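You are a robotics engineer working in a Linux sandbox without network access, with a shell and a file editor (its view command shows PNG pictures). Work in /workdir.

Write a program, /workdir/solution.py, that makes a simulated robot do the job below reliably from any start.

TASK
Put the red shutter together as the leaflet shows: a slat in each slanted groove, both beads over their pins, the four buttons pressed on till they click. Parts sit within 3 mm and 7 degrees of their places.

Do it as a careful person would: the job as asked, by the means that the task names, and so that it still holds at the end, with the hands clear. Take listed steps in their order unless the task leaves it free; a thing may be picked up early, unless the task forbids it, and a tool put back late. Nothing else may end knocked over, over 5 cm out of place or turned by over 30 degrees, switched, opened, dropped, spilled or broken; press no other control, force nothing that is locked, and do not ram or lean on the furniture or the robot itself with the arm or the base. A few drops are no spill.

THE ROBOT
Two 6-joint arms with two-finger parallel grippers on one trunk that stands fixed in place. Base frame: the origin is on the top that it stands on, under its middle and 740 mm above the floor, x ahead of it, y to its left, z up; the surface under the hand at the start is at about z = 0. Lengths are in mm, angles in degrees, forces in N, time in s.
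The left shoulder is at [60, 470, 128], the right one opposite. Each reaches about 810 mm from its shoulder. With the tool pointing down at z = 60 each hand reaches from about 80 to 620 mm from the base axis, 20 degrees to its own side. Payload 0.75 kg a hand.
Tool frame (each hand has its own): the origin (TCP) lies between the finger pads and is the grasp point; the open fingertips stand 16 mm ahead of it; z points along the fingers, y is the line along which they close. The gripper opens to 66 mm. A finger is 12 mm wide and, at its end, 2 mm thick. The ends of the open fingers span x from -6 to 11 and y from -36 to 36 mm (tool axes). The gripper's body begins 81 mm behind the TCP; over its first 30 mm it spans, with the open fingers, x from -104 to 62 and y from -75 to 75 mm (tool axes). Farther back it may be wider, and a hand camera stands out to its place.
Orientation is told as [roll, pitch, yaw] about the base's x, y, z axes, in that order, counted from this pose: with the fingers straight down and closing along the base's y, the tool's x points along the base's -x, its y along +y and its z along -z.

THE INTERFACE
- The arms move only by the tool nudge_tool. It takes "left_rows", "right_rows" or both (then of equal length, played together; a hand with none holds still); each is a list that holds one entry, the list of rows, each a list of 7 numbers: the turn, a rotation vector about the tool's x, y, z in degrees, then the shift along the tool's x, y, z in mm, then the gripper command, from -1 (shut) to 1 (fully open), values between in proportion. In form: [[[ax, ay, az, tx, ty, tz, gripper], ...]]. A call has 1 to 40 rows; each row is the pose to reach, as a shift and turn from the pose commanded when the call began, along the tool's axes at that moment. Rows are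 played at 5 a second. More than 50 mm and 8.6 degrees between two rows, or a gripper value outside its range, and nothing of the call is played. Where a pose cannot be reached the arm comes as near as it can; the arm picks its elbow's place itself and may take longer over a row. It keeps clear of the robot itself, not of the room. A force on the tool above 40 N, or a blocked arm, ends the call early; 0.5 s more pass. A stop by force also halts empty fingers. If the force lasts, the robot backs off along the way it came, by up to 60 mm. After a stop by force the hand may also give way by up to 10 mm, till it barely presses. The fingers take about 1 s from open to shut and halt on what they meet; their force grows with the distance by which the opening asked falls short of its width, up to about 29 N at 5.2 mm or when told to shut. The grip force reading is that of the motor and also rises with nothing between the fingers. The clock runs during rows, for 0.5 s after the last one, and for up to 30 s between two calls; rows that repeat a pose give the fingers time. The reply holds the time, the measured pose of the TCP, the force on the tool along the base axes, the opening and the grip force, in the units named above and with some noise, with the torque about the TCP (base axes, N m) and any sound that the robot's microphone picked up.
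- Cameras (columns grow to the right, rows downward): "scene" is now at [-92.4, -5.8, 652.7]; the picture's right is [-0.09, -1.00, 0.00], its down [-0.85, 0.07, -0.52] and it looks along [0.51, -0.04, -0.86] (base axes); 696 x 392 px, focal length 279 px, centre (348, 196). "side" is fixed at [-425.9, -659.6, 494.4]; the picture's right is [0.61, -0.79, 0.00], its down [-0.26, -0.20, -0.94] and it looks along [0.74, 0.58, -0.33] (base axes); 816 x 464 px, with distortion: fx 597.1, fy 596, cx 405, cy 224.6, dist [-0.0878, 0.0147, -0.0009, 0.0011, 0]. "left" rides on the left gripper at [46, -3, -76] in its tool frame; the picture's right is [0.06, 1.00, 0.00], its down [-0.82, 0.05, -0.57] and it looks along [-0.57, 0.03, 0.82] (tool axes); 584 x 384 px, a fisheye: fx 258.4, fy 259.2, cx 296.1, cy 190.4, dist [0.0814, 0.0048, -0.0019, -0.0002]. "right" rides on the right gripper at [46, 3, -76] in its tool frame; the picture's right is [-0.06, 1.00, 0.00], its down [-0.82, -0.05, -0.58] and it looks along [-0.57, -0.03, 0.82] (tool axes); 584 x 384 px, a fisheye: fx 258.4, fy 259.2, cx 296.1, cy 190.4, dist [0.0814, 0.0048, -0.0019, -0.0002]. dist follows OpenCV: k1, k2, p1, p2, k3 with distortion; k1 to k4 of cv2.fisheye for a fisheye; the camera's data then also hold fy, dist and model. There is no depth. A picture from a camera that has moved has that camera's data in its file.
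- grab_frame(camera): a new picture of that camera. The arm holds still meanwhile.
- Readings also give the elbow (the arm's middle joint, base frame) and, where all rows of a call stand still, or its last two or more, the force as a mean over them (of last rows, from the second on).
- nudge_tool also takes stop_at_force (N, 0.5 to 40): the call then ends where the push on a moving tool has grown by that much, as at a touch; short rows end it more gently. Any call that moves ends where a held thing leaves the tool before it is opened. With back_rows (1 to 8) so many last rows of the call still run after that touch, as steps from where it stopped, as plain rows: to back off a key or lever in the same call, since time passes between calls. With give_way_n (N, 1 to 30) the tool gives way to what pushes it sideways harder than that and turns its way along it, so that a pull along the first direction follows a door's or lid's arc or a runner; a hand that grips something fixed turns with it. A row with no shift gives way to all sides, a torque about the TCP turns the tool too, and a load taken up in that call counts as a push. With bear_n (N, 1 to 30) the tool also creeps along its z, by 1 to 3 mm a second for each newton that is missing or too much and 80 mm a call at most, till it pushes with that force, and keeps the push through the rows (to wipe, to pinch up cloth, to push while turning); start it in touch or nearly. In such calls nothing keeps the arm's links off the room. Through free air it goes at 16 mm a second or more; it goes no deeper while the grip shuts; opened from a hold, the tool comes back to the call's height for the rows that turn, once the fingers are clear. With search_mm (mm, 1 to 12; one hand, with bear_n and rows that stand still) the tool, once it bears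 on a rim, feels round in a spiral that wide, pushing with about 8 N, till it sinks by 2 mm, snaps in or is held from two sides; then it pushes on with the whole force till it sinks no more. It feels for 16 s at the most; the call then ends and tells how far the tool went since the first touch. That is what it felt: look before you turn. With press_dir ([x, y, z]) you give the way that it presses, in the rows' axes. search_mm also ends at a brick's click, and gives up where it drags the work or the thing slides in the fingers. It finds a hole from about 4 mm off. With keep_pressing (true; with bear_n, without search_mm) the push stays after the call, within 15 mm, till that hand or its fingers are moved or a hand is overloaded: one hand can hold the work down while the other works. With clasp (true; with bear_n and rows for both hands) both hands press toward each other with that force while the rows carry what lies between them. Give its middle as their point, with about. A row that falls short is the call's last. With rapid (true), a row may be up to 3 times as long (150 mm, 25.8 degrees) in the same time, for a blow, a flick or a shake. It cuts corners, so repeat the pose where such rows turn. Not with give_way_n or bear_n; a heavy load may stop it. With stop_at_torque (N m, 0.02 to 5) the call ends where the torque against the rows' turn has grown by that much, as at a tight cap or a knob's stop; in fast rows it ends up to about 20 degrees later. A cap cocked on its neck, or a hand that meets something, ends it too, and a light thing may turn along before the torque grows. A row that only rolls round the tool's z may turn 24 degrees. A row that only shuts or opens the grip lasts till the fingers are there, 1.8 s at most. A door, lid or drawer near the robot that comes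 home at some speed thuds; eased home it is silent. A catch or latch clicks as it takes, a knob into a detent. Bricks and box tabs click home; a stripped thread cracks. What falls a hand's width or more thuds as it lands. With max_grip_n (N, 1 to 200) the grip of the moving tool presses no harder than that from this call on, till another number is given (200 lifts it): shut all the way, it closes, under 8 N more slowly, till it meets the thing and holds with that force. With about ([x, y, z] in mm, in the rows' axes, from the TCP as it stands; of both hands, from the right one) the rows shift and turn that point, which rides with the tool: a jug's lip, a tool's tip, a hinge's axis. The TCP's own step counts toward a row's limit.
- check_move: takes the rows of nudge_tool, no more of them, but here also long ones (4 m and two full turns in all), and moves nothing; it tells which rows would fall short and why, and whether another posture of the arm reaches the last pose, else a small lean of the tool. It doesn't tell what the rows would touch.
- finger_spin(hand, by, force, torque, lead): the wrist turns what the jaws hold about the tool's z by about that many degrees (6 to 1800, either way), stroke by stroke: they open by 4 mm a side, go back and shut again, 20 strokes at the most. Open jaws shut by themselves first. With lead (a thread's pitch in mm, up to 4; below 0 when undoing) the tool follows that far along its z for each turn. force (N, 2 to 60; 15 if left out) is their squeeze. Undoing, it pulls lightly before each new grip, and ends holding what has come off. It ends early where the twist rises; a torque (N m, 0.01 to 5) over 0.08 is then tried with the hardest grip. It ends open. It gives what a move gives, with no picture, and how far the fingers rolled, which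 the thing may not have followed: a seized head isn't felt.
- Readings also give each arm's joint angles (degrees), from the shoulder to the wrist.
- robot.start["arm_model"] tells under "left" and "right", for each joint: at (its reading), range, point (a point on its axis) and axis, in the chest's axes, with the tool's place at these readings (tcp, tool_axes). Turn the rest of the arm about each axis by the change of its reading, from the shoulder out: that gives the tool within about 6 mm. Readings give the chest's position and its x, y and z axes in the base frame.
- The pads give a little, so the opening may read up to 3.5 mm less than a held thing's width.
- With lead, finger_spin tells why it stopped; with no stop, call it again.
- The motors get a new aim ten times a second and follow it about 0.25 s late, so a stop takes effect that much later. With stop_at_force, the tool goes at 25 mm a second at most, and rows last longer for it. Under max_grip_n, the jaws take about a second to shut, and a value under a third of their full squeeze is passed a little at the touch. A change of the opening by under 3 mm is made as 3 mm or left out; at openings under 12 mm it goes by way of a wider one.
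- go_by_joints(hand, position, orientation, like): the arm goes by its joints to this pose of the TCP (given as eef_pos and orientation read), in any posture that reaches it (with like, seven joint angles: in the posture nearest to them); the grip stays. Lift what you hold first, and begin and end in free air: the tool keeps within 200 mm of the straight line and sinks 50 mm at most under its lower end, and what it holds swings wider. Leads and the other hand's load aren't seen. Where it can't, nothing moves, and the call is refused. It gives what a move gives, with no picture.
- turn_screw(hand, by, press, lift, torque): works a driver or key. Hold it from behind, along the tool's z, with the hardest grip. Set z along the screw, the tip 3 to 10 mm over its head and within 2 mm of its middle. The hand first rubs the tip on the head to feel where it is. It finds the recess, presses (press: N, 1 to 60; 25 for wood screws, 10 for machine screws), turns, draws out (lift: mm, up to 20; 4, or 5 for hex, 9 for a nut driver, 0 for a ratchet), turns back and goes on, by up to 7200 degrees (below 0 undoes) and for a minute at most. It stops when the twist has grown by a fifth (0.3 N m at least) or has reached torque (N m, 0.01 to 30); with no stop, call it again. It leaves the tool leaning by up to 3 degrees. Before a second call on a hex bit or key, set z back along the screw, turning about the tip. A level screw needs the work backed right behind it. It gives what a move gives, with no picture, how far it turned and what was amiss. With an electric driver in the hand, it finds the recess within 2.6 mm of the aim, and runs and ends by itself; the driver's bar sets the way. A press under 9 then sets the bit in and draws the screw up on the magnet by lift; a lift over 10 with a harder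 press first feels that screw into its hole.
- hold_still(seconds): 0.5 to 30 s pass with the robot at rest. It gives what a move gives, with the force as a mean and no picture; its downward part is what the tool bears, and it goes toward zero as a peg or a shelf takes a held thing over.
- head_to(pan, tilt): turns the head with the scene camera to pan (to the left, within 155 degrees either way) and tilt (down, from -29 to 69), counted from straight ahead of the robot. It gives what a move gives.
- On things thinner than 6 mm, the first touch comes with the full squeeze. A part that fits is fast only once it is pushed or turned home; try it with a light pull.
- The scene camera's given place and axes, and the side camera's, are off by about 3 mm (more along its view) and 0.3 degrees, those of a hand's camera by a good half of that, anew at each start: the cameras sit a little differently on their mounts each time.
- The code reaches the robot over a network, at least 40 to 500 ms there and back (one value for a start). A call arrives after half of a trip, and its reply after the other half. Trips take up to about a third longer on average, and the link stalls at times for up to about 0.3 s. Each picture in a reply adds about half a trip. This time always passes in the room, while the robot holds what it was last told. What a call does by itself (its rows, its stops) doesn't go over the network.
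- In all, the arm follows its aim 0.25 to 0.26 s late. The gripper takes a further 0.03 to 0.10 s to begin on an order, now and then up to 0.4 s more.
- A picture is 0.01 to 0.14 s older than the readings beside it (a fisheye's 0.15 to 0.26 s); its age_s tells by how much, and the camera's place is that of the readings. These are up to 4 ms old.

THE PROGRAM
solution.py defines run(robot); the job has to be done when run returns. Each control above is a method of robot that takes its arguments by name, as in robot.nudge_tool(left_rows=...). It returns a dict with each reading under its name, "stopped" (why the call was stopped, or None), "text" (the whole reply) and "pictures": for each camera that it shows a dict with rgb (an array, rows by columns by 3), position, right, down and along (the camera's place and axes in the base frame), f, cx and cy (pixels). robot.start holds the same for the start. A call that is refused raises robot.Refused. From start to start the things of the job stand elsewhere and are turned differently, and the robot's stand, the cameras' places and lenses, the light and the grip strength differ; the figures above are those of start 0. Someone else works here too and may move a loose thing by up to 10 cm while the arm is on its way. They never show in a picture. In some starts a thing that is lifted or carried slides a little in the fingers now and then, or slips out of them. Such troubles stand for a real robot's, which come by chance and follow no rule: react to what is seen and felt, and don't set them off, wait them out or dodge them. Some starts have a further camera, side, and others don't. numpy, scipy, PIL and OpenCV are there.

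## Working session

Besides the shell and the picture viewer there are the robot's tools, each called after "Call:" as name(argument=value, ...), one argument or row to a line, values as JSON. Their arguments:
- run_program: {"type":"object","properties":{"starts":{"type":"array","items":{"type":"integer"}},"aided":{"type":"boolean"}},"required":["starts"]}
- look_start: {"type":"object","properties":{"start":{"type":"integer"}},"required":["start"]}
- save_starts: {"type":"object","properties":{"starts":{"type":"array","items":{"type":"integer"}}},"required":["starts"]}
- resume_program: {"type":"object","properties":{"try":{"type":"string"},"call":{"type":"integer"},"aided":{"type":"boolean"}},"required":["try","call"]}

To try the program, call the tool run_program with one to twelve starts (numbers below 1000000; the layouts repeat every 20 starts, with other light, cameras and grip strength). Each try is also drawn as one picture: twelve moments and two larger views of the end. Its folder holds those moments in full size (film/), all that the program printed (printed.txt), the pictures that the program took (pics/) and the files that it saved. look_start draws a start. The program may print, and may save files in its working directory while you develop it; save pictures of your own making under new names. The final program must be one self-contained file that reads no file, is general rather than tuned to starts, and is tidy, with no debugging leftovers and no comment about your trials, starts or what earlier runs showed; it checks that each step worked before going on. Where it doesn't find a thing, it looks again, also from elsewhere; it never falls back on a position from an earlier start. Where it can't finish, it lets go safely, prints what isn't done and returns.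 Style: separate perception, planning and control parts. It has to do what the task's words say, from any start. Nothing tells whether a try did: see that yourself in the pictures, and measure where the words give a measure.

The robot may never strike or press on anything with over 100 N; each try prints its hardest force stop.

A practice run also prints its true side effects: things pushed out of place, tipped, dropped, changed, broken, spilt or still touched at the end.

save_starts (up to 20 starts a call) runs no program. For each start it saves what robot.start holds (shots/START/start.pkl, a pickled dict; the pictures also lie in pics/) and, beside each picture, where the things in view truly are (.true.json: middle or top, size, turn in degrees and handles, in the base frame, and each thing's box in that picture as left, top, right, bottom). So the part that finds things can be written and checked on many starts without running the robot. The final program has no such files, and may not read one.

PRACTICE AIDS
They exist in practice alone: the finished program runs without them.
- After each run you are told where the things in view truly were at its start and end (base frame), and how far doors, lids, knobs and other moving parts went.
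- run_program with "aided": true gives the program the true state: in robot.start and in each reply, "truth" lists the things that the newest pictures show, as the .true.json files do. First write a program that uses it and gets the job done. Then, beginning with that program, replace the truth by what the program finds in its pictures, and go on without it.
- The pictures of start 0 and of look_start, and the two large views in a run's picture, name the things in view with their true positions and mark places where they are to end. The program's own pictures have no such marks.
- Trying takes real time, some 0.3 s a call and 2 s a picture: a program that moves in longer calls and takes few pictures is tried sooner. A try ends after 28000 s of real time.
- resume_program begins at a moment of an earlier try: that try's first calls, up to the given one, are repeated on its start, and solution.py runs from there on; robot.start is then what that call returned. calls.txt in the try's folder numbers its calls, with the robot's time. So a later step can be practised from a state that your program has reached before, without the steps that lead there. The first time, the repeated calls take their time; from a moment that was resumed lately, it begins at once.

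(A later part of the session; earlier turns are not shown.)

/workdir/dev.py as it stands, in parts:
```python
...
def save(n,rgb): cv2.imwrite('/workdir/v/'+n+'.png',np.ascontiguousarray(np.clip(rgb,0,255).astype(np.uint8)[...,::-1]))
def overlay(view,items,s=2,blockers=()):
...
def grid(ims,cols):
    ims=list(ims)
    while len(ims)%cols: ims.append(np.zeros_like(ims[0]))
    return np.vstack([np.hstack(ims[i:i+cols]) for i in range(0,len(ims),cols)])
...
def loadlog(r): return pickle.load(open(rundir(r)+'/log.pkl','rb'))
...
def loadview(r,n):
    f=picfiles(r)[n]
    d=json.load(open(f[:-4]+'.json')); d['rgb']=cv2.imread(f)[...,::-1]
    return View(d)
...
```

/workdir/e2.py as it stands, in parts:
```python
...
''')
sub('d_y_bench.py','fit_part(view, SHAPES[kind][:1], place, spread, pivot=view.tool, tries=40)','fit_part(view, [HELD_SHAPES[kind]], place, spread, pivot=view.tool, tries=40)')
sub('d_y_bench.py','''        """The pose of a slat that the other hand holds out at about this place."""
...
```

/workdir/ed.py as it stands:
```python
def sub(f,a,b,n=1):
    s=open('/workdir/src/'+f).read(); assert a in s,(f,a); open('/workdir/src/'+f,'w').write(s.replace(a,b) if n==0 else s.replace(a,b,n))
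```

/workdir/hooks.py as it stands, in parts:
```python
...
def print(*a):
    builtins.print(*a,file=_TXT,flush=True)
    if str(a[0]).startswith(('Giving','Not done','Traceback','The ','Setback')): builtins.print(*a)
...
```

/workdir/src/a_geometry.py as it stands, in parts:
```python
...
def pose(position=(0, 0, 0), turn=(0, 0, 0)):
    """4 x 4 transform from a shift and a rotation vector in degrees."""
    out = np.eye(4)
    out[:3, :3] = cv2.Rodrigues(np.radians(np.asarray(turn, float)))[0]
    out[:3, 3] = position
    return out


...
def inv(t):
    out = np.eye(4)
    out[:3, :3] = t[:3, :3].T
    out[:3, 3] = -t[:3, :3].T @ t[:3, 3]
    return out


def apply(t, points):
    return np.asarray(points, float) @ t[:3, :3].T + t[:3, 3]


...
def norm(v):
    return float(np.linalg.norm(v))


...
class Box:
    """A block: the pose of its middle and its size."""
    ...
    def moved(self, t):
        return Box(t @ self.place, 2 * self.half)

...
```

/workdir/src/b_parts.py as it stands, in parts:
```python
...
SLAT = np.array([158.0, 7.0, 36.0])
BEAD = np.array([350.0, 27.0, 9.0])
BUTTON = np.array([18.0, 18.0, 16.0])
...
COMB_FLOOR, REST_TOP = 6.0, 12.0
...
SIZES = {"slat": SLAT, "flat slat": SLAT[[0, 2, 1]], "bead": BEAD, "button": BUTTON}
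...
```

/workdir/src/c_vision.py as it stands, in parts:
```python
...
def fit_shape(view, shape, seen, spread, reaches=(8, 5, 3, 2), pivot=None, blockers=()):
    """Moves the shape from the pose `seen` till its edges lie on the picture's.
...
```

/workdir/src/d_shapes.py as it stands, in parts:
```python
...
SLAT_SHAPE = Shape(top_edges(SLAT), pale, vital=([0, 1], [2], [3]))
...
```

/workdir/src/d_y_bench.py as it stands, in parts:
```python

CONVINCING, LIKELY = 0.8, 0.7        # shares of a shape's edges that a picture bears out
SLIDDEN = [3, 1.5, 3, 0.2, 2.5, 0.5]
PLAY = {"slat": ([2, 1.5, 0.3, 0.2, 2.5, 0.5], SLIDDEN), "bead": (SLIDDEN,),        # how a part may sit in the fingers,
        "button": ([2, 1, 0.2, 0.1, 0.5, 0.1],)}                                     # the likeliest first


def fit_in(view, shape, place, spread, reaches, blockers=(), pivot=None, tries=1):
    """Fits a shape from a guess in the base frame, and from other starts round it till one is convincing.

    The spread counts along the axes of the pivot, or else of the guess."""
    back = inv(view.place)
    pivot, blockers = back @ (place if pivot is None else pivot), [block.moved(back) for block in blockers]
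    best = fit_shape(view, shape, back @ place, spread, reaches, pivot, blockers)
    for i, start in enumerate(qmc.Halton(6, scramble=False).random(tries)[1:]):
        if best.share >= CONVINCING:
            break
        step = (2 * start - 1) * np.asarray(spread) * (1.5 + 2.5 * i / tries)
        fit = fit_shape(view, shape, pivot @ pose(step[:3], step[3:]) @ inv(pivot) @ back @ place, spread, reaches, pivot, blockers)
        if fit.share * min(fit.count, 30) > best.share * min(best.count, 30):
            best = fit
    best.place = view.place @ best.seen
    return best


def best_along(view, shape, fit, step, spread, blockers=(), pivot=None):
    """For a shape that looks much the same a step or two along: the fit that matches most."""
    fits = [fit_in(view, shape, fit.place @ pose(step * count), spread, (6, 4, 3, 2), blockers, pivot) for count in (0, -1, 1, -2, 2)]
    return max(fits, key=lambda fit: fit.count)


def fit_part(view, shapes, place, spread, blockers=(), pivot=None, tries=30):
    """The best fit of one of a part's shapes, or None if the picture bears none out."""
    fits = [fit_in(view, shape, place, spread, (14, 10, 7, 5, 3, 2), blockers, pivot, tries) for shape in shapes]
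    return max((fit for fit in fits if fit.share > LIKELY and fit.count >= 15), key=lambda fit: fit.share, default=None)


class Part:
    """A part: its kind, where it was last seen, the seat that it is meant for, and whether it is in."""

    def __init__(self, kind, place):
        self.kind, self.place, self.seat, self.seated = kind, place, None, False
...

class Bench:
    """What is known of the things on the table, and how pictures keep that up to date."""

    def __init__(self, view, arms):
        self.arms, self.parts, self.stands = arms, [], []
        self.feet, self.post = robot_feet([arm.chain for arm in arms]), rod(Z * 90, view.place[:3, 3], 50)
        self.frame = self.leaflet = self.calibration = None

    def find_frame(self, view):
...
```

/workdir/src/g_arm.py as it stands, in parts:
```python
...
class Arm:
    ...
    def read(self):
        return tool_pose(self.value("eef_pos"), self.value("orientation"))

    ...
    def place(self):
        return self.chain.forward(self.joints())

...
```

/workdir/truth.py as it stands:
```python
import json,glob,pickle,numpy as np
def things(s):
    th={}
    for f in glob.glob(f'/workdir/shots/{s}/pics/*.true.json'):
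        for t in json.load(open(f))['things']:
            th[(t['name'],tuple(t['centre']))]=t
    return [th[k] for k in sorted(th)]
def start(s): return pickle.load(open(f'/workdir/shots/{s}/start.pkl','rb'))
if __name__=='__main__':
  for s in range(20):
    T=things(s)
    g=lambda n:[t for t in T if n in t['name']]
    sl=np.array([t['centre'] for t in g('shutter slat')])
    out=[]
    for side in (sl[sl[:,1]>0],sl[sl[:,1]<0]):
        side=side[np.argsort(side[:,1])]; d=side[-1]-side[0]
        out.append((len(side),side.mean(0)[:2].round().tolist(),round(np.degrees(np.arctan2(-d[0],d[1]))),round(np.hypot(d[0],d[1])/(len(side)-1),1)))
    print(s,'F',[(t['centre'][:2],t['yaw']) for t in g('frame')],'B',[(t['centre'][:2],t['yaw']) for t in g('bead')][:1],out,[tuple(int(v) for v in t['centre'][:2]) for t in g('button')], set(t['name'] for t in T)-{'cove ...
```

```bash
cd /workdir && cat > e4.py <<'E'
from ed import sub
f='d_y_bench.py'
s=open('src/'+f).read()
a=s.index('CONVINCING, LIKELY'); b=s.index('class Bench')
s=s[:a]+'''CONVINCING, LIKELY = 0.8, 0.7           # shares of a shape's edges that a picture bears out

# How far a part may be from a guess, in shifts and turns; the likeliest case comes first.
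LYING = {"slat": ([12, 5, 0.4, 0.5, 0.2, 2], [8, 5, 4, 6, 3, 2]),
         "flat slat": ([8, 6, 0.3, 0.3, 0.2, 3], [8, 8, 8, 12, 6, 3]),
         "bead": ([5, 5, 0.4, 0.5, 0.2, 2], [6, 6, 5, 8, 2, 2]),
         "button": ([6, 6, 0.1, 0.1, 0.1, 0.1],)}
HELD = {"slat": ([2, 1.5, 0.3, 0.2, 0.5, 0.5], [2, 1.5, 0.5, 0.2, 2.5, 0.5], [3, 1.5, 3, 0.2, 2.5, 0.5]),
        "bead": ([3, 1.5, 3, 0.2, 2.5, 0.5],),
        "button": ([2, 1, 0.2, 0.1, 0.5, 0.1],)}
OFFERED = ([2, 2, 2, 0.5, 0.5, 0.5], [4, 4, 4, 1, 3, 3])
SEATED = {"slat": ([1, 1, 4, 1, 1, 0.3], [1.5, 1, 12, 2, 4, 0.3]), "button": ([1, 1, 4, 1, 1, 0.3],)}

TOPS = {"slat": [COMB_FLOOR + SLAT[2]], "flat slat": [7, 28, 50], "bead": [REST_TOP + BEAD[2]], "button": [BUTTON[2]]}


def is_likely(fit):
    return fit.fair > LIKELY and fit.count >= 15


def fit_in(view, shape, place, spread, reaches, blockers=(), pivot=None, tries=1):
    """Fits a shape from a guess in the base frame, and from other starts round it till one is convincing.

    The spread counts along the axes of the pivot, or else of the guess."""
    back = inv(view.place)
    pivot, blockers = back @ (place if pivot is None else pivot), [block.moved(back) for block in blockers]
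    best = fit_shape(view, shape, back @ place, spread, reaches, pivot, blockers)
    for i, start in enumerate(qmc.Halton(6, scramble=False).random(tries)[1:]):
        if is_likely(best) and best.share >= CONVINCING:
            break
        step = (2 * start - 1) * np.asarray(spread) * (1.5 + 2.5 * i / tries)
        fit = fit_shape(view, shape, pivot @ pose(step[:3], step[3:]) @ inv(pivot) @ back @ place, spread, reaches, pivot, blockers)
        best = max(best, fit, key=lambda fit: (is_likely(fit), fit.share * min(fit.count, 30)))
    best.place = view.place @ best.seen
    return best


def best_along(view, shape, fit, step, spread, blockers=(), pivot=None):
    """For a shape that looks much the same a step or two along: the fit that matches most."""
    fits = [fit_in(view, shape, fit.place @ pose(step * count), spread, (6, 4, 3, 2), blockers, pivot) for count in (0, -1, 1, -2, 2)]
    return max(fits, key=lambda fit: fit.count)


def fit_part(view, shapes, place, spreads, blockers=(), pivot=None):
    """The best fit of one of a part's shapes within the first of these spreads that gives a likely one; or None."""
    for spread in spreads:
        fits = [fit_in(view, shape, place, spread, (14, 10, 7, 5, 3, 2), blockers, pivot, 30) for shape in shapes]
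        if any(map(is_likely, fits)):
            return max(filter(is_likely, fits), key=lambda fit: fit.share)
    return None


class Part:
    """A part: its form, where it was last seen, the seat that it is meant for, and whether it is in."""

    def __init__(self, form, place):
        self.form, self.kind, self.place, self.seat, self.seated = form, form.split()[-1], place, None, False

    def block(self):
        return Box(self.place, SIZES[self.form])


'''+s[b:]
open('src/'+f,'w').write(s)
E
python3 e4.py
cat > t41.py <<'E'
# loose standing slats: logged guesses against truth
from dev import *
import truth,time
from multiprocessing import Pool
def job(r):
    k=int(r.split('start')[1])%20; T=[t for t in truth.things(k) if 'slat' in t['name']]
    C=np.array([t['centre'] for t in T]); L=loadlog(r); out=[]; seen=set()
    first_take=next(l[1] for l in L if l[0]=='fit' and l[3] in('HELD_SLAT_SHAPE',))
    for l in L:
        if l[0]=='fit' and l[3]=='SLAT_SHAPE' and l[2]!='scene' and abs(l[-1][2,3]-24)<2 and abs(l[-1][2,2])>.99 and l[1]<(first_take if 'start29' not in r else 60):
            v=loadview(r,l[1]); v.place=l[12]; g=l[-1]; bl=[Box(v.place@a,b) for a,b in l[8]]
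            t=time.time(); f=None
            for i,sp in enumerate(LYING['slat']):
                f=fit_part(v,[SLAT_SHAPE],g,[sp],bl)
                if f: break
            d0=apply(inv(g),C); d0=d0[np.argmin(np.abs(d0*[.2,1,1]).max(1))]
            near=abs(d0[0])<45 and abs(d0[1])<9
            if f:
                d=apply(inv(f.place),C); d=d[np.argmin(np.abs(d*[.2,1,1]).max(1))]
                out.append((r,l[1],'ok' if np.abs(d).max()<3.5 else 'BAD',i,d0.round(),d.round(1),f.count,round(f.share,2),round(f.fair,2),round(l[11],2)))
            else: out.append((r,l[1],'MISSED' if near else 'none',9,d0.round(),round(l[11],2)))
    return out
if __name__=='__main__':
    R=sum(Pool(2).map(job,[os.path.basename(d) for d in sorted(glob.glob('runs/024_*'))]),[])
    import collections; print(collections.Counter((r[2],r[3]) for r in R))
    for r in R:
        if r[2] in('BAD','MISSED') or r[3]==1: print(*r)
E
time python3 t41.py
```

```text
Counter({('none', 9): 335, ('ok', 0): 68, ('BAD', 0): 68, ('MISSED', 9): 7, ('ok', 1): 1, ('BAD', 1): 1})
024_start21 12 BAD 0 [ 1. -1.  0.] [12.8 -1.8  0.1] 72 0.93 0.93 0.99
024_start22 12 BAD 0 [-9. -3.  0.] [-8.2 -3.1  0. ] 82 0.99 0.99 1.0
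024_start22 12 BAD 0 [-8. -4.  0.] [-8.3 -3.2  0. ] 83 1.0 1.0 1.0
024_start22 12 BAD 0 [-8. -3.  0.] [-8.2 -2.9  0. ] 84 0.99 0.99 0.99
024_start22 12 BAD 0 [-8. -3.  0.] [-9.3 -3.2  0. ] 86 1.0 1.0 1.0
024_start22 13 BAD 0 [-5. -5.  0.] [-4.6 -4.8  0. ] 80 0.85 0.85 0.85
024_start22 13 BAD 0 [-4. -4.  0.] [-4.6 -4.1  0. ] 78 0.8 0.8 0.8
024_start22 13 BAD 0 [-3. -5.  0.] [-4.  -4.4  0. ] 82 0.98 0.98 0.98
024_start22 13 BAD 0 [-4. -3.  0.] [-3.7 -4.4  0. ] 82 1.0 1.0 1.0
024_start22 13 BAD 0 [-3. -4.  0.] [-4.  -4.1  0. ] 66 0.95 0.95 0.95
024_start22 19 BAD 0 [-9. -3.  0.] [-9.4 -2.8 -0. ] 83 1.0 1.0 1.0
024_start23 12 BAD 0 [-7. -1.  0.] [-6.5 -0.4  0. ] 77 0.91 0.91 0.92
024_start23 12 BAD 0 [-6.  0.  0.] [-6.4 -0.   0. ] 82 0.95 0.95 0.95
024_start23 12 BAD 0 [-8.  1.  0.] [-6.9 -0.   0. ] 81 0.9 0.9 0.9
024_start23 12 BAD 0 [-3. -0.  0.] [-7.3 -0.2 -0.1] 73 0.98 0.98 0.96
024_start23 12 BAD 0 [-6. -1.  0.] [-7.4 -0.3  0. ] 84 0.94 0.94 0.94
024_start23 13 BAD 0 [-6. -6.  0.] [-6.8 -5.7  0. ] 83 1.0 1.0 1.0
024_start23 13 BAD 0 [-7. -5.  0.] [-6.4 -5.6  0. ] 85 1.0 1.0 1.0
024_start23 13 BAD 0 [-7. -5.  0.] [-6.6 -5.2  0. ] 85 0.99 0.99 0.99
024_start23 13 BAD 0 [-8. -5.  0.] [-7.1 -5.2  0. ] 86 1.0 1.0 1.0
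024_start23 18 BAD 0 [-7. -5.  0.] [-6.6 -5.   0.1] 79 0.97 0.97 0.97
024_start24 12 BAD 0 [4. 4. 0.] [3.5 4.2 0. ] 86 1.0 1.0 1.0
024_start24 12 BAD 0 [3. 4. 0.] [3.9 4.1 0. ] 84 0.99 0.99 1.0
024_start24 12 BAD 0 [3. 5. 0.] [2.9 4.3 0. ] 86 1.0 1.0 1.0
024_start24 12 BAD 0 [4. 4. 0.] [4.2 4.3 0.4] 83 0.85 0.85 0.85
024_start24 13 BAD 0 [6. 4. 0.] [-0.5  3.9  0. ] 86 1.0 1.0 1.0
024_start24 13 BAD 0 [-1.  4.  0.] [-0.7  3.6  0. ] 84 1.0 1.0 1.0
024_start24 13 BAD 0 [41.  5.  0.] [-0.1  3.7 -0.6] 80 1.0 1.0 0.81
024_start24 13 BAD 0 [-0.  5.  0.] [-0.2  4.1  0. ] 86 1.0 1.0 1.0
024_start24 17 BAD 0 [4. 4. 0.] [4.3 3.7 0.9] 84 0.98 0.98 0.84
024_start25 12 BAD 0 [-3. -1.  0.] [-4.  -0.7  0. ] 84 0.99 0.99 0.99
024_start25 12 BAD 0 [-3. -1.  0.] [-3.8 -1.1  0. ] 86 1.0 1.0 1.0
024_start25 12 BAD 0 [16.  0.  0.] [16.5 -0.5  0.3] 68 0.88 0.93 0.93
024_start25 12 BAD 0 [-4. -2.  0.] [-4.1 -1.4  0. ] 86 1.0 1.0 1.0
024_start25 20 BAD 0 [17. -1.  0.] [-3.6  0.1  0.1] 84 1.0 1.0 0.61
024_start25 21 BAD 0 [-4. -1.  0.] [-3.8 -0.7  0. ] 83 1.0 1.0 1.0
024_start25 21 BAD 0 [-3. -0.  0.] [-3.8 -0.9  0. ] 83 1.0 1.0 1.0
024_start25 21 BAD 0 [-3. -1.  0.] [-3.7 -1.1  0. ] 83 1.0 1.0 1.0
024_start25 21 BAD 0 [-5. -1.  0.] [-3.9 -1.4  0. ] 70 1.0 1.0 0.99
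024_start25 23 MISSED 9 [19.  6.  0.] 0.07
024_start25 30 BAD 0 [-4. -2. -1.] [-4.1 -0.7 -0.7] 79 0.8 0.8 0.8
024_start27 12 BAD 0 [ 4. -0.  0.] [ 4.7 -0.3  0. ] 70 0.93 0.93 0.93
024_start27 12 BAD 0 [-3.  1.  0.] [-3.9  0.   0. ] 86 1.0 1.0 1.0
024_start28 13 BAD 0 [5. 0. 0.] [3.9 0.2 0. ] 84 0.95 0.95 0.94
024_start28 13 BAD 0 [4. 0. 0.] [4.1 0.3 0. ] 85 0.99 0.99 0.99
024_start29 13 BAD 0 [ 3. -1.  0.] [ 3.7 -0.3  0. ] 86 1.0 1.0 1.0
024_start29 16 MISSED 9 [34.  1.  0.] 0.59
024_start29 16 BAD 0 [33.  1.  0.] [38.9  4.9  0.4] 58 0.78 0.79 0.86
024_start29 16 BAD 0 [24. -2.  0.] [ 3.6 -1.9 -0.2] 74 0.91 0.91 0.92
024_start29 33 MISSED 9 [39.  5. -0.] 0.34
024_start29 34 ok 1 [ 3. -1.  0.] [ 3.4 -1.5 -1.8] 65 0.84 0.84 0.82
024_start29 38 BAD 0 [25. -2.  0.] [ 4.1 -2.1 -1. ] 56 0.77 0.77 0.52
024_start29 39 BAD 1 [167. -25.   0.] [165.5 -23.8 -24.3] 46 0.61 0.78 0.64
024_start29 39 MISSED 9 [-44.  -0.   0.] 0.35
024_start29 50 MISSED 9 [42. -3.  0.] 0.42
024_start29 52 MISSED 9 [29. -1.  0.] 0.56
024_start29 52 BAD 0 [33. -4.  0.] [ 4.5 -2.4 -1. ] 65 0.71 0.84 0.62
024_start29 58 MISSED 9 [-20.  -1.   0.] 0.35
024_start29 58 BAD 0 [166. -25.   0.] [164.4 -36.7  -0. ] 57 0.55 0.79 0.59
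024_start33 12 BAD 0 [-4.  2.  0.] [-4.   2.   0.1] 86 1.0 1.0 1.0
024_start33 13 BAD 0 [3. 4. 0.] [3.  4.3 0. ] 86 1.0 1.0 1.0
024_start33 13 BAD 0 [3. 5. 0.] [3.3 4.1 0. ] 86 1.0 1.0 1.0
024_start33 13 BAD 0 [2. 4. 0.] [2.3 3.6 0. ] 86 1.0 1.0 1.0
024_start33 19 BAD 0 [3. 4. 0.] [3.1 3.7 0.2] 85 0.99 0.99 0.99
024_start36 13 BAD 0 [-4.  0.  0.] [-3.7  0.2  0. ] 83 1.0 1.0 1.0
024_start36 13 BAD 0 [-4.  1.  0.] [-3.6 -0.   0.7] 83 0.98 0.98 0.8
024_start36 13 BAD 0 [-4.  0.  0.] [-4.1  0.2  0. ] 85 0.95 0.95 0.9
024_start36 13 BAD 0 [32. -1.  0.] [-3.7 -0.6  0.8] 62 0.98 0.99 0.78
024_start37 12 BAD 0 [ 1. -3.  0.] [ 0.1 -4.  -0. ] 86 1.0 1.0 1.0
024_start37 12 BAD 0 [-0. -5.  0.] [-0.1 -4.3  0. ] 85 1.0 1.0 1.0
024_start37 12 BAD 0 [-1. -4.  0.] [ 0.1 -4.2  0. ] 86 1.0 1.0 1.0
024_start37 12 BAD 0 [-0. -4.  0.] [-0.2 -4.2  0. ] 86 1.0 1.0 1.0
024_start37 13 BAD 0 [ 1. -4.  0.] [ 0.7 -3.9  0.1] 79 0.97 0.97 0.97
024_start37 13 BAD 0 [ 1. -4.  0.] [ 0.4 -3.6  0. ] 82 0.9 0.9 0.9
024_start37 13 BAD 0 [ 6. -3.  0.] [ 1.2 -3.8  0. ] 64 0.99 1.0 0.98
024_start37 13 BAD 0 [ 1. -5.  0.] [ 0.8 -4.3  0. ] 82 0.8 0.8 0.85
024_start37 18 BAD 0 [ 0. -4.  0.] [-0.2 -3.9  0.2] 85 1.0 1.0 1.0
real	4m39.470s
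user	5m47.706s
sys	0m0.367s
```

```bash
cd /workdir && cat > t42.py <<'E'
from dev import *
ims=[]
for r,n in [('024_start21',12),('024_start25',12),('024_start27',12),('024_start29',16),('024_start29',39),('024_start29',58)]:
    L=loadlog(r); v=loadview(r,n); items=[]
    for l in L:
        if l[0]=='fit' and l[3]=='SLAT_SHAPE' and l[1]==n and l[11]>.45:
            v.place=l[12]; f=fit_part(v,[SLAT_SHAPE],l[-1],LYING['slat'],[Box(v.place@a,b) for a,b in l[8]])
            if f: items.append((SLAT_SHAPE,f.seen))
    ims.append(overlay(v,items,1.2))
save('a',grid(ims,3))
E
python3 t42.py
```

```text
(no output)
```

View /workdir/v/a.png

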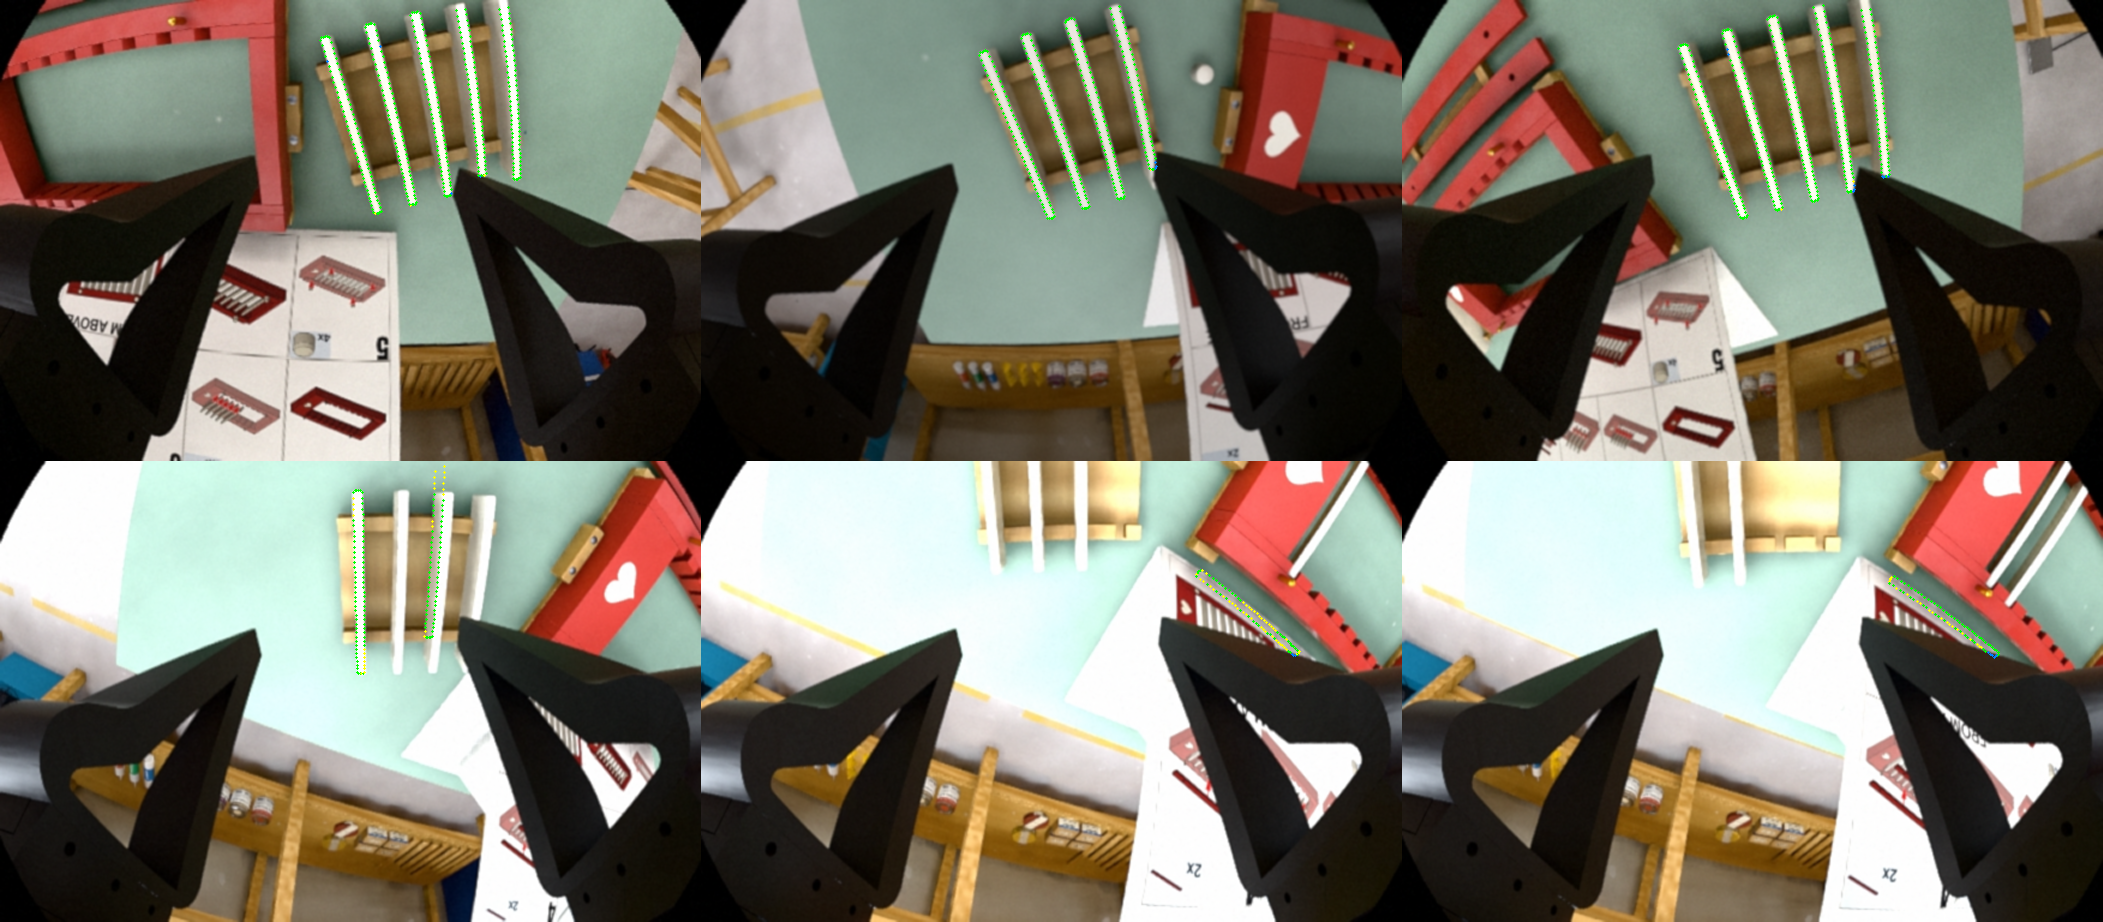

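```bash
cd /workdir && cat > e4.py <<'E'
from ed import sub
f='d_y_bench.py'
sub(f,'''    for i, start in enumerate(qmc.Halton(6, scramble=False).random(tries)[1:]):
        if is_likely(best) and best.share >= CONVINCING:
            break
        step = (2 * start - 1) * np.asarray(spread) * (1.5 + 2.5 * i / tries)
''','''    along = np.outer([1, -1, 2, -2, 3, -3, 4, -4], np.eye(6)[0])
    around = (2 * qmc.Halton(6, scramble=False).random(tries + 1)[1:] - 1) * np.linspace(1.5, 4, tries)[:, None]
    for step in np.vstack([along, around]) * spread if tries else []:
        if is_likely(best) and best.share >= CONVINCING:
            break
''')
sub(f,'pivot=None, tries=1):','pivot=None, tries=0):')
sub(f,'blockers, pivot, 30) for shape','blockers, pivot, 24) for shape')
E
python3 e4.py
cat > t41.py <<'E'
# loose standing slats: logged guesses against truth
from dev import *
import truth,time
from multiprocessing import Pool
def job(r):
    k=int(r.split('start')[1])%20; T=[t for t in truth.things(k) if 'slat' in t['name']]
    C=np.array([t['centre'] for t in T]); L=loadlog(r); out=[]; seen=set()
    first_take=next(l[1] for l in L if l[0]=='fit' and l[3] in('HELD_SLAT_SHAPE',))
    G=[(l[12]@l[9])[:3,3] for l in L if l[0]=='fit' and l[3]=='SLAT_SHAPE' and l[11]>.9 and l[1]<first_take]
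    D=np.array([g-C[np.argmin(np.linalg.norm(C-g,axis=1))] for g in G]); G=np.array(G)
    for s in (1,-1): C[C[:,1]*s>0]+=np.median(D[G[:,1]*s>0],0)
    for l in L:
        if l[0]=='fit' and l[3]=='SLAT_SHAPE' and l[2]!='scene' and abs(l[-1][2,3]-24)<2 and abs(l[-1][2,2])>.99 and l[1]<(first_take if 'start29' not in r else 60):
            v=loadview(r,l[1]); v.place=l[12]; g=l[-1]; bl=[Box(v.place@a,b) for a,b in l[8]]
            d0=apply(inv(g),C); d0=d0[np.argmin(np.abs(d0*[.2,1,1]).max(1))]
            near=abs(d0[0])<45 and abs(d0[1])<9
            if not near and l[11]<.45: continue
            for i,sp in enumerate(LYING['slat']):
                f=fit_part(v,[SLAT_SHAPE],g,[sp],bl)
                if f: break
            if f:
                d=apply(inv(f.place),C); d=d[np.argmin(np.abs(d*[.2,1,1]).max(1))]
                out.append((r,l[1],'ok' if np.abs(d).max()<3.5 else 'BAD',i,d0.round(),d.round(1),f.count,round(f.share,2),round(f.fair,2),round(l[11],2)))
            else: out.append((r,l[1],'MISSED' if near else 'none',9,d0.round(),round(l[11],2)))
    return out
if __name__=='__main__':
    R=sum(Pool(2).map(job,[os.path.basename(d) for d in sorted(glob.glob('runs/024_*'))]),[])
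    import collections; print(collections.Counter((r[2],r[3]) for r in R))
    for r in R:
        if r[2] in('BAD','MISSED') or r[3]==1: print(*r)
E
time python3 t41.py
```

```text
Counter({('ok', 0): 133, ('none', 9): 45, ('BAD', 0): 4, ('MISSED', 9): 3, ('ok', 1): 3, ('BAD', 1): 1})
024_start21 12 BAD 0 [ 1.  1. -0.] [12.4  0.  -0. ] 71 0.92 0.92 0.99
024_start25 12 BAD 0 [20.  1. -0.] [13.3  0.4 -0. ] 68 1.0 1.0 0.93
024_start25 23 MISSED 9 [22.  5. -0.] 0.07
024_start27 12 BAD 0 [ 7. -0. -0.] [ 8.   0.1 -0. ] 70 0.93 0.93 0.93
024_start29 18 BAD 1 [170. -30.   1.] [177.1 -20.1 -31.6] 36 0.59 0.7 0.59
024_start29 33 ok 1 [36.  7.  0.] [ 1.   1.2 -2.5] 61 0.77 0.88 0.34
024_start29 34 ok 1 [-0.  0.  1.] [-0.2  0.5 -1. ] 65 0.84 0.84 0.82
024_start29 50 MISSED 9 [39. -1.  1.] 0.42
024_start29 52 ok 1 [26.  1.  1.] [-0.2  0.8 -1.1] 62 0.82 0.82 0.56
024_start29 58 MISSED 9 [-23.   1.   1.] 0.35
024_start29 58 BAD 0 [166. -29.   1.] [178.8 -24.8   0.8] 61 0.64 0.91 0.59
real	0m57.831s
user	1m8.408s
sys	0m0.316s
```

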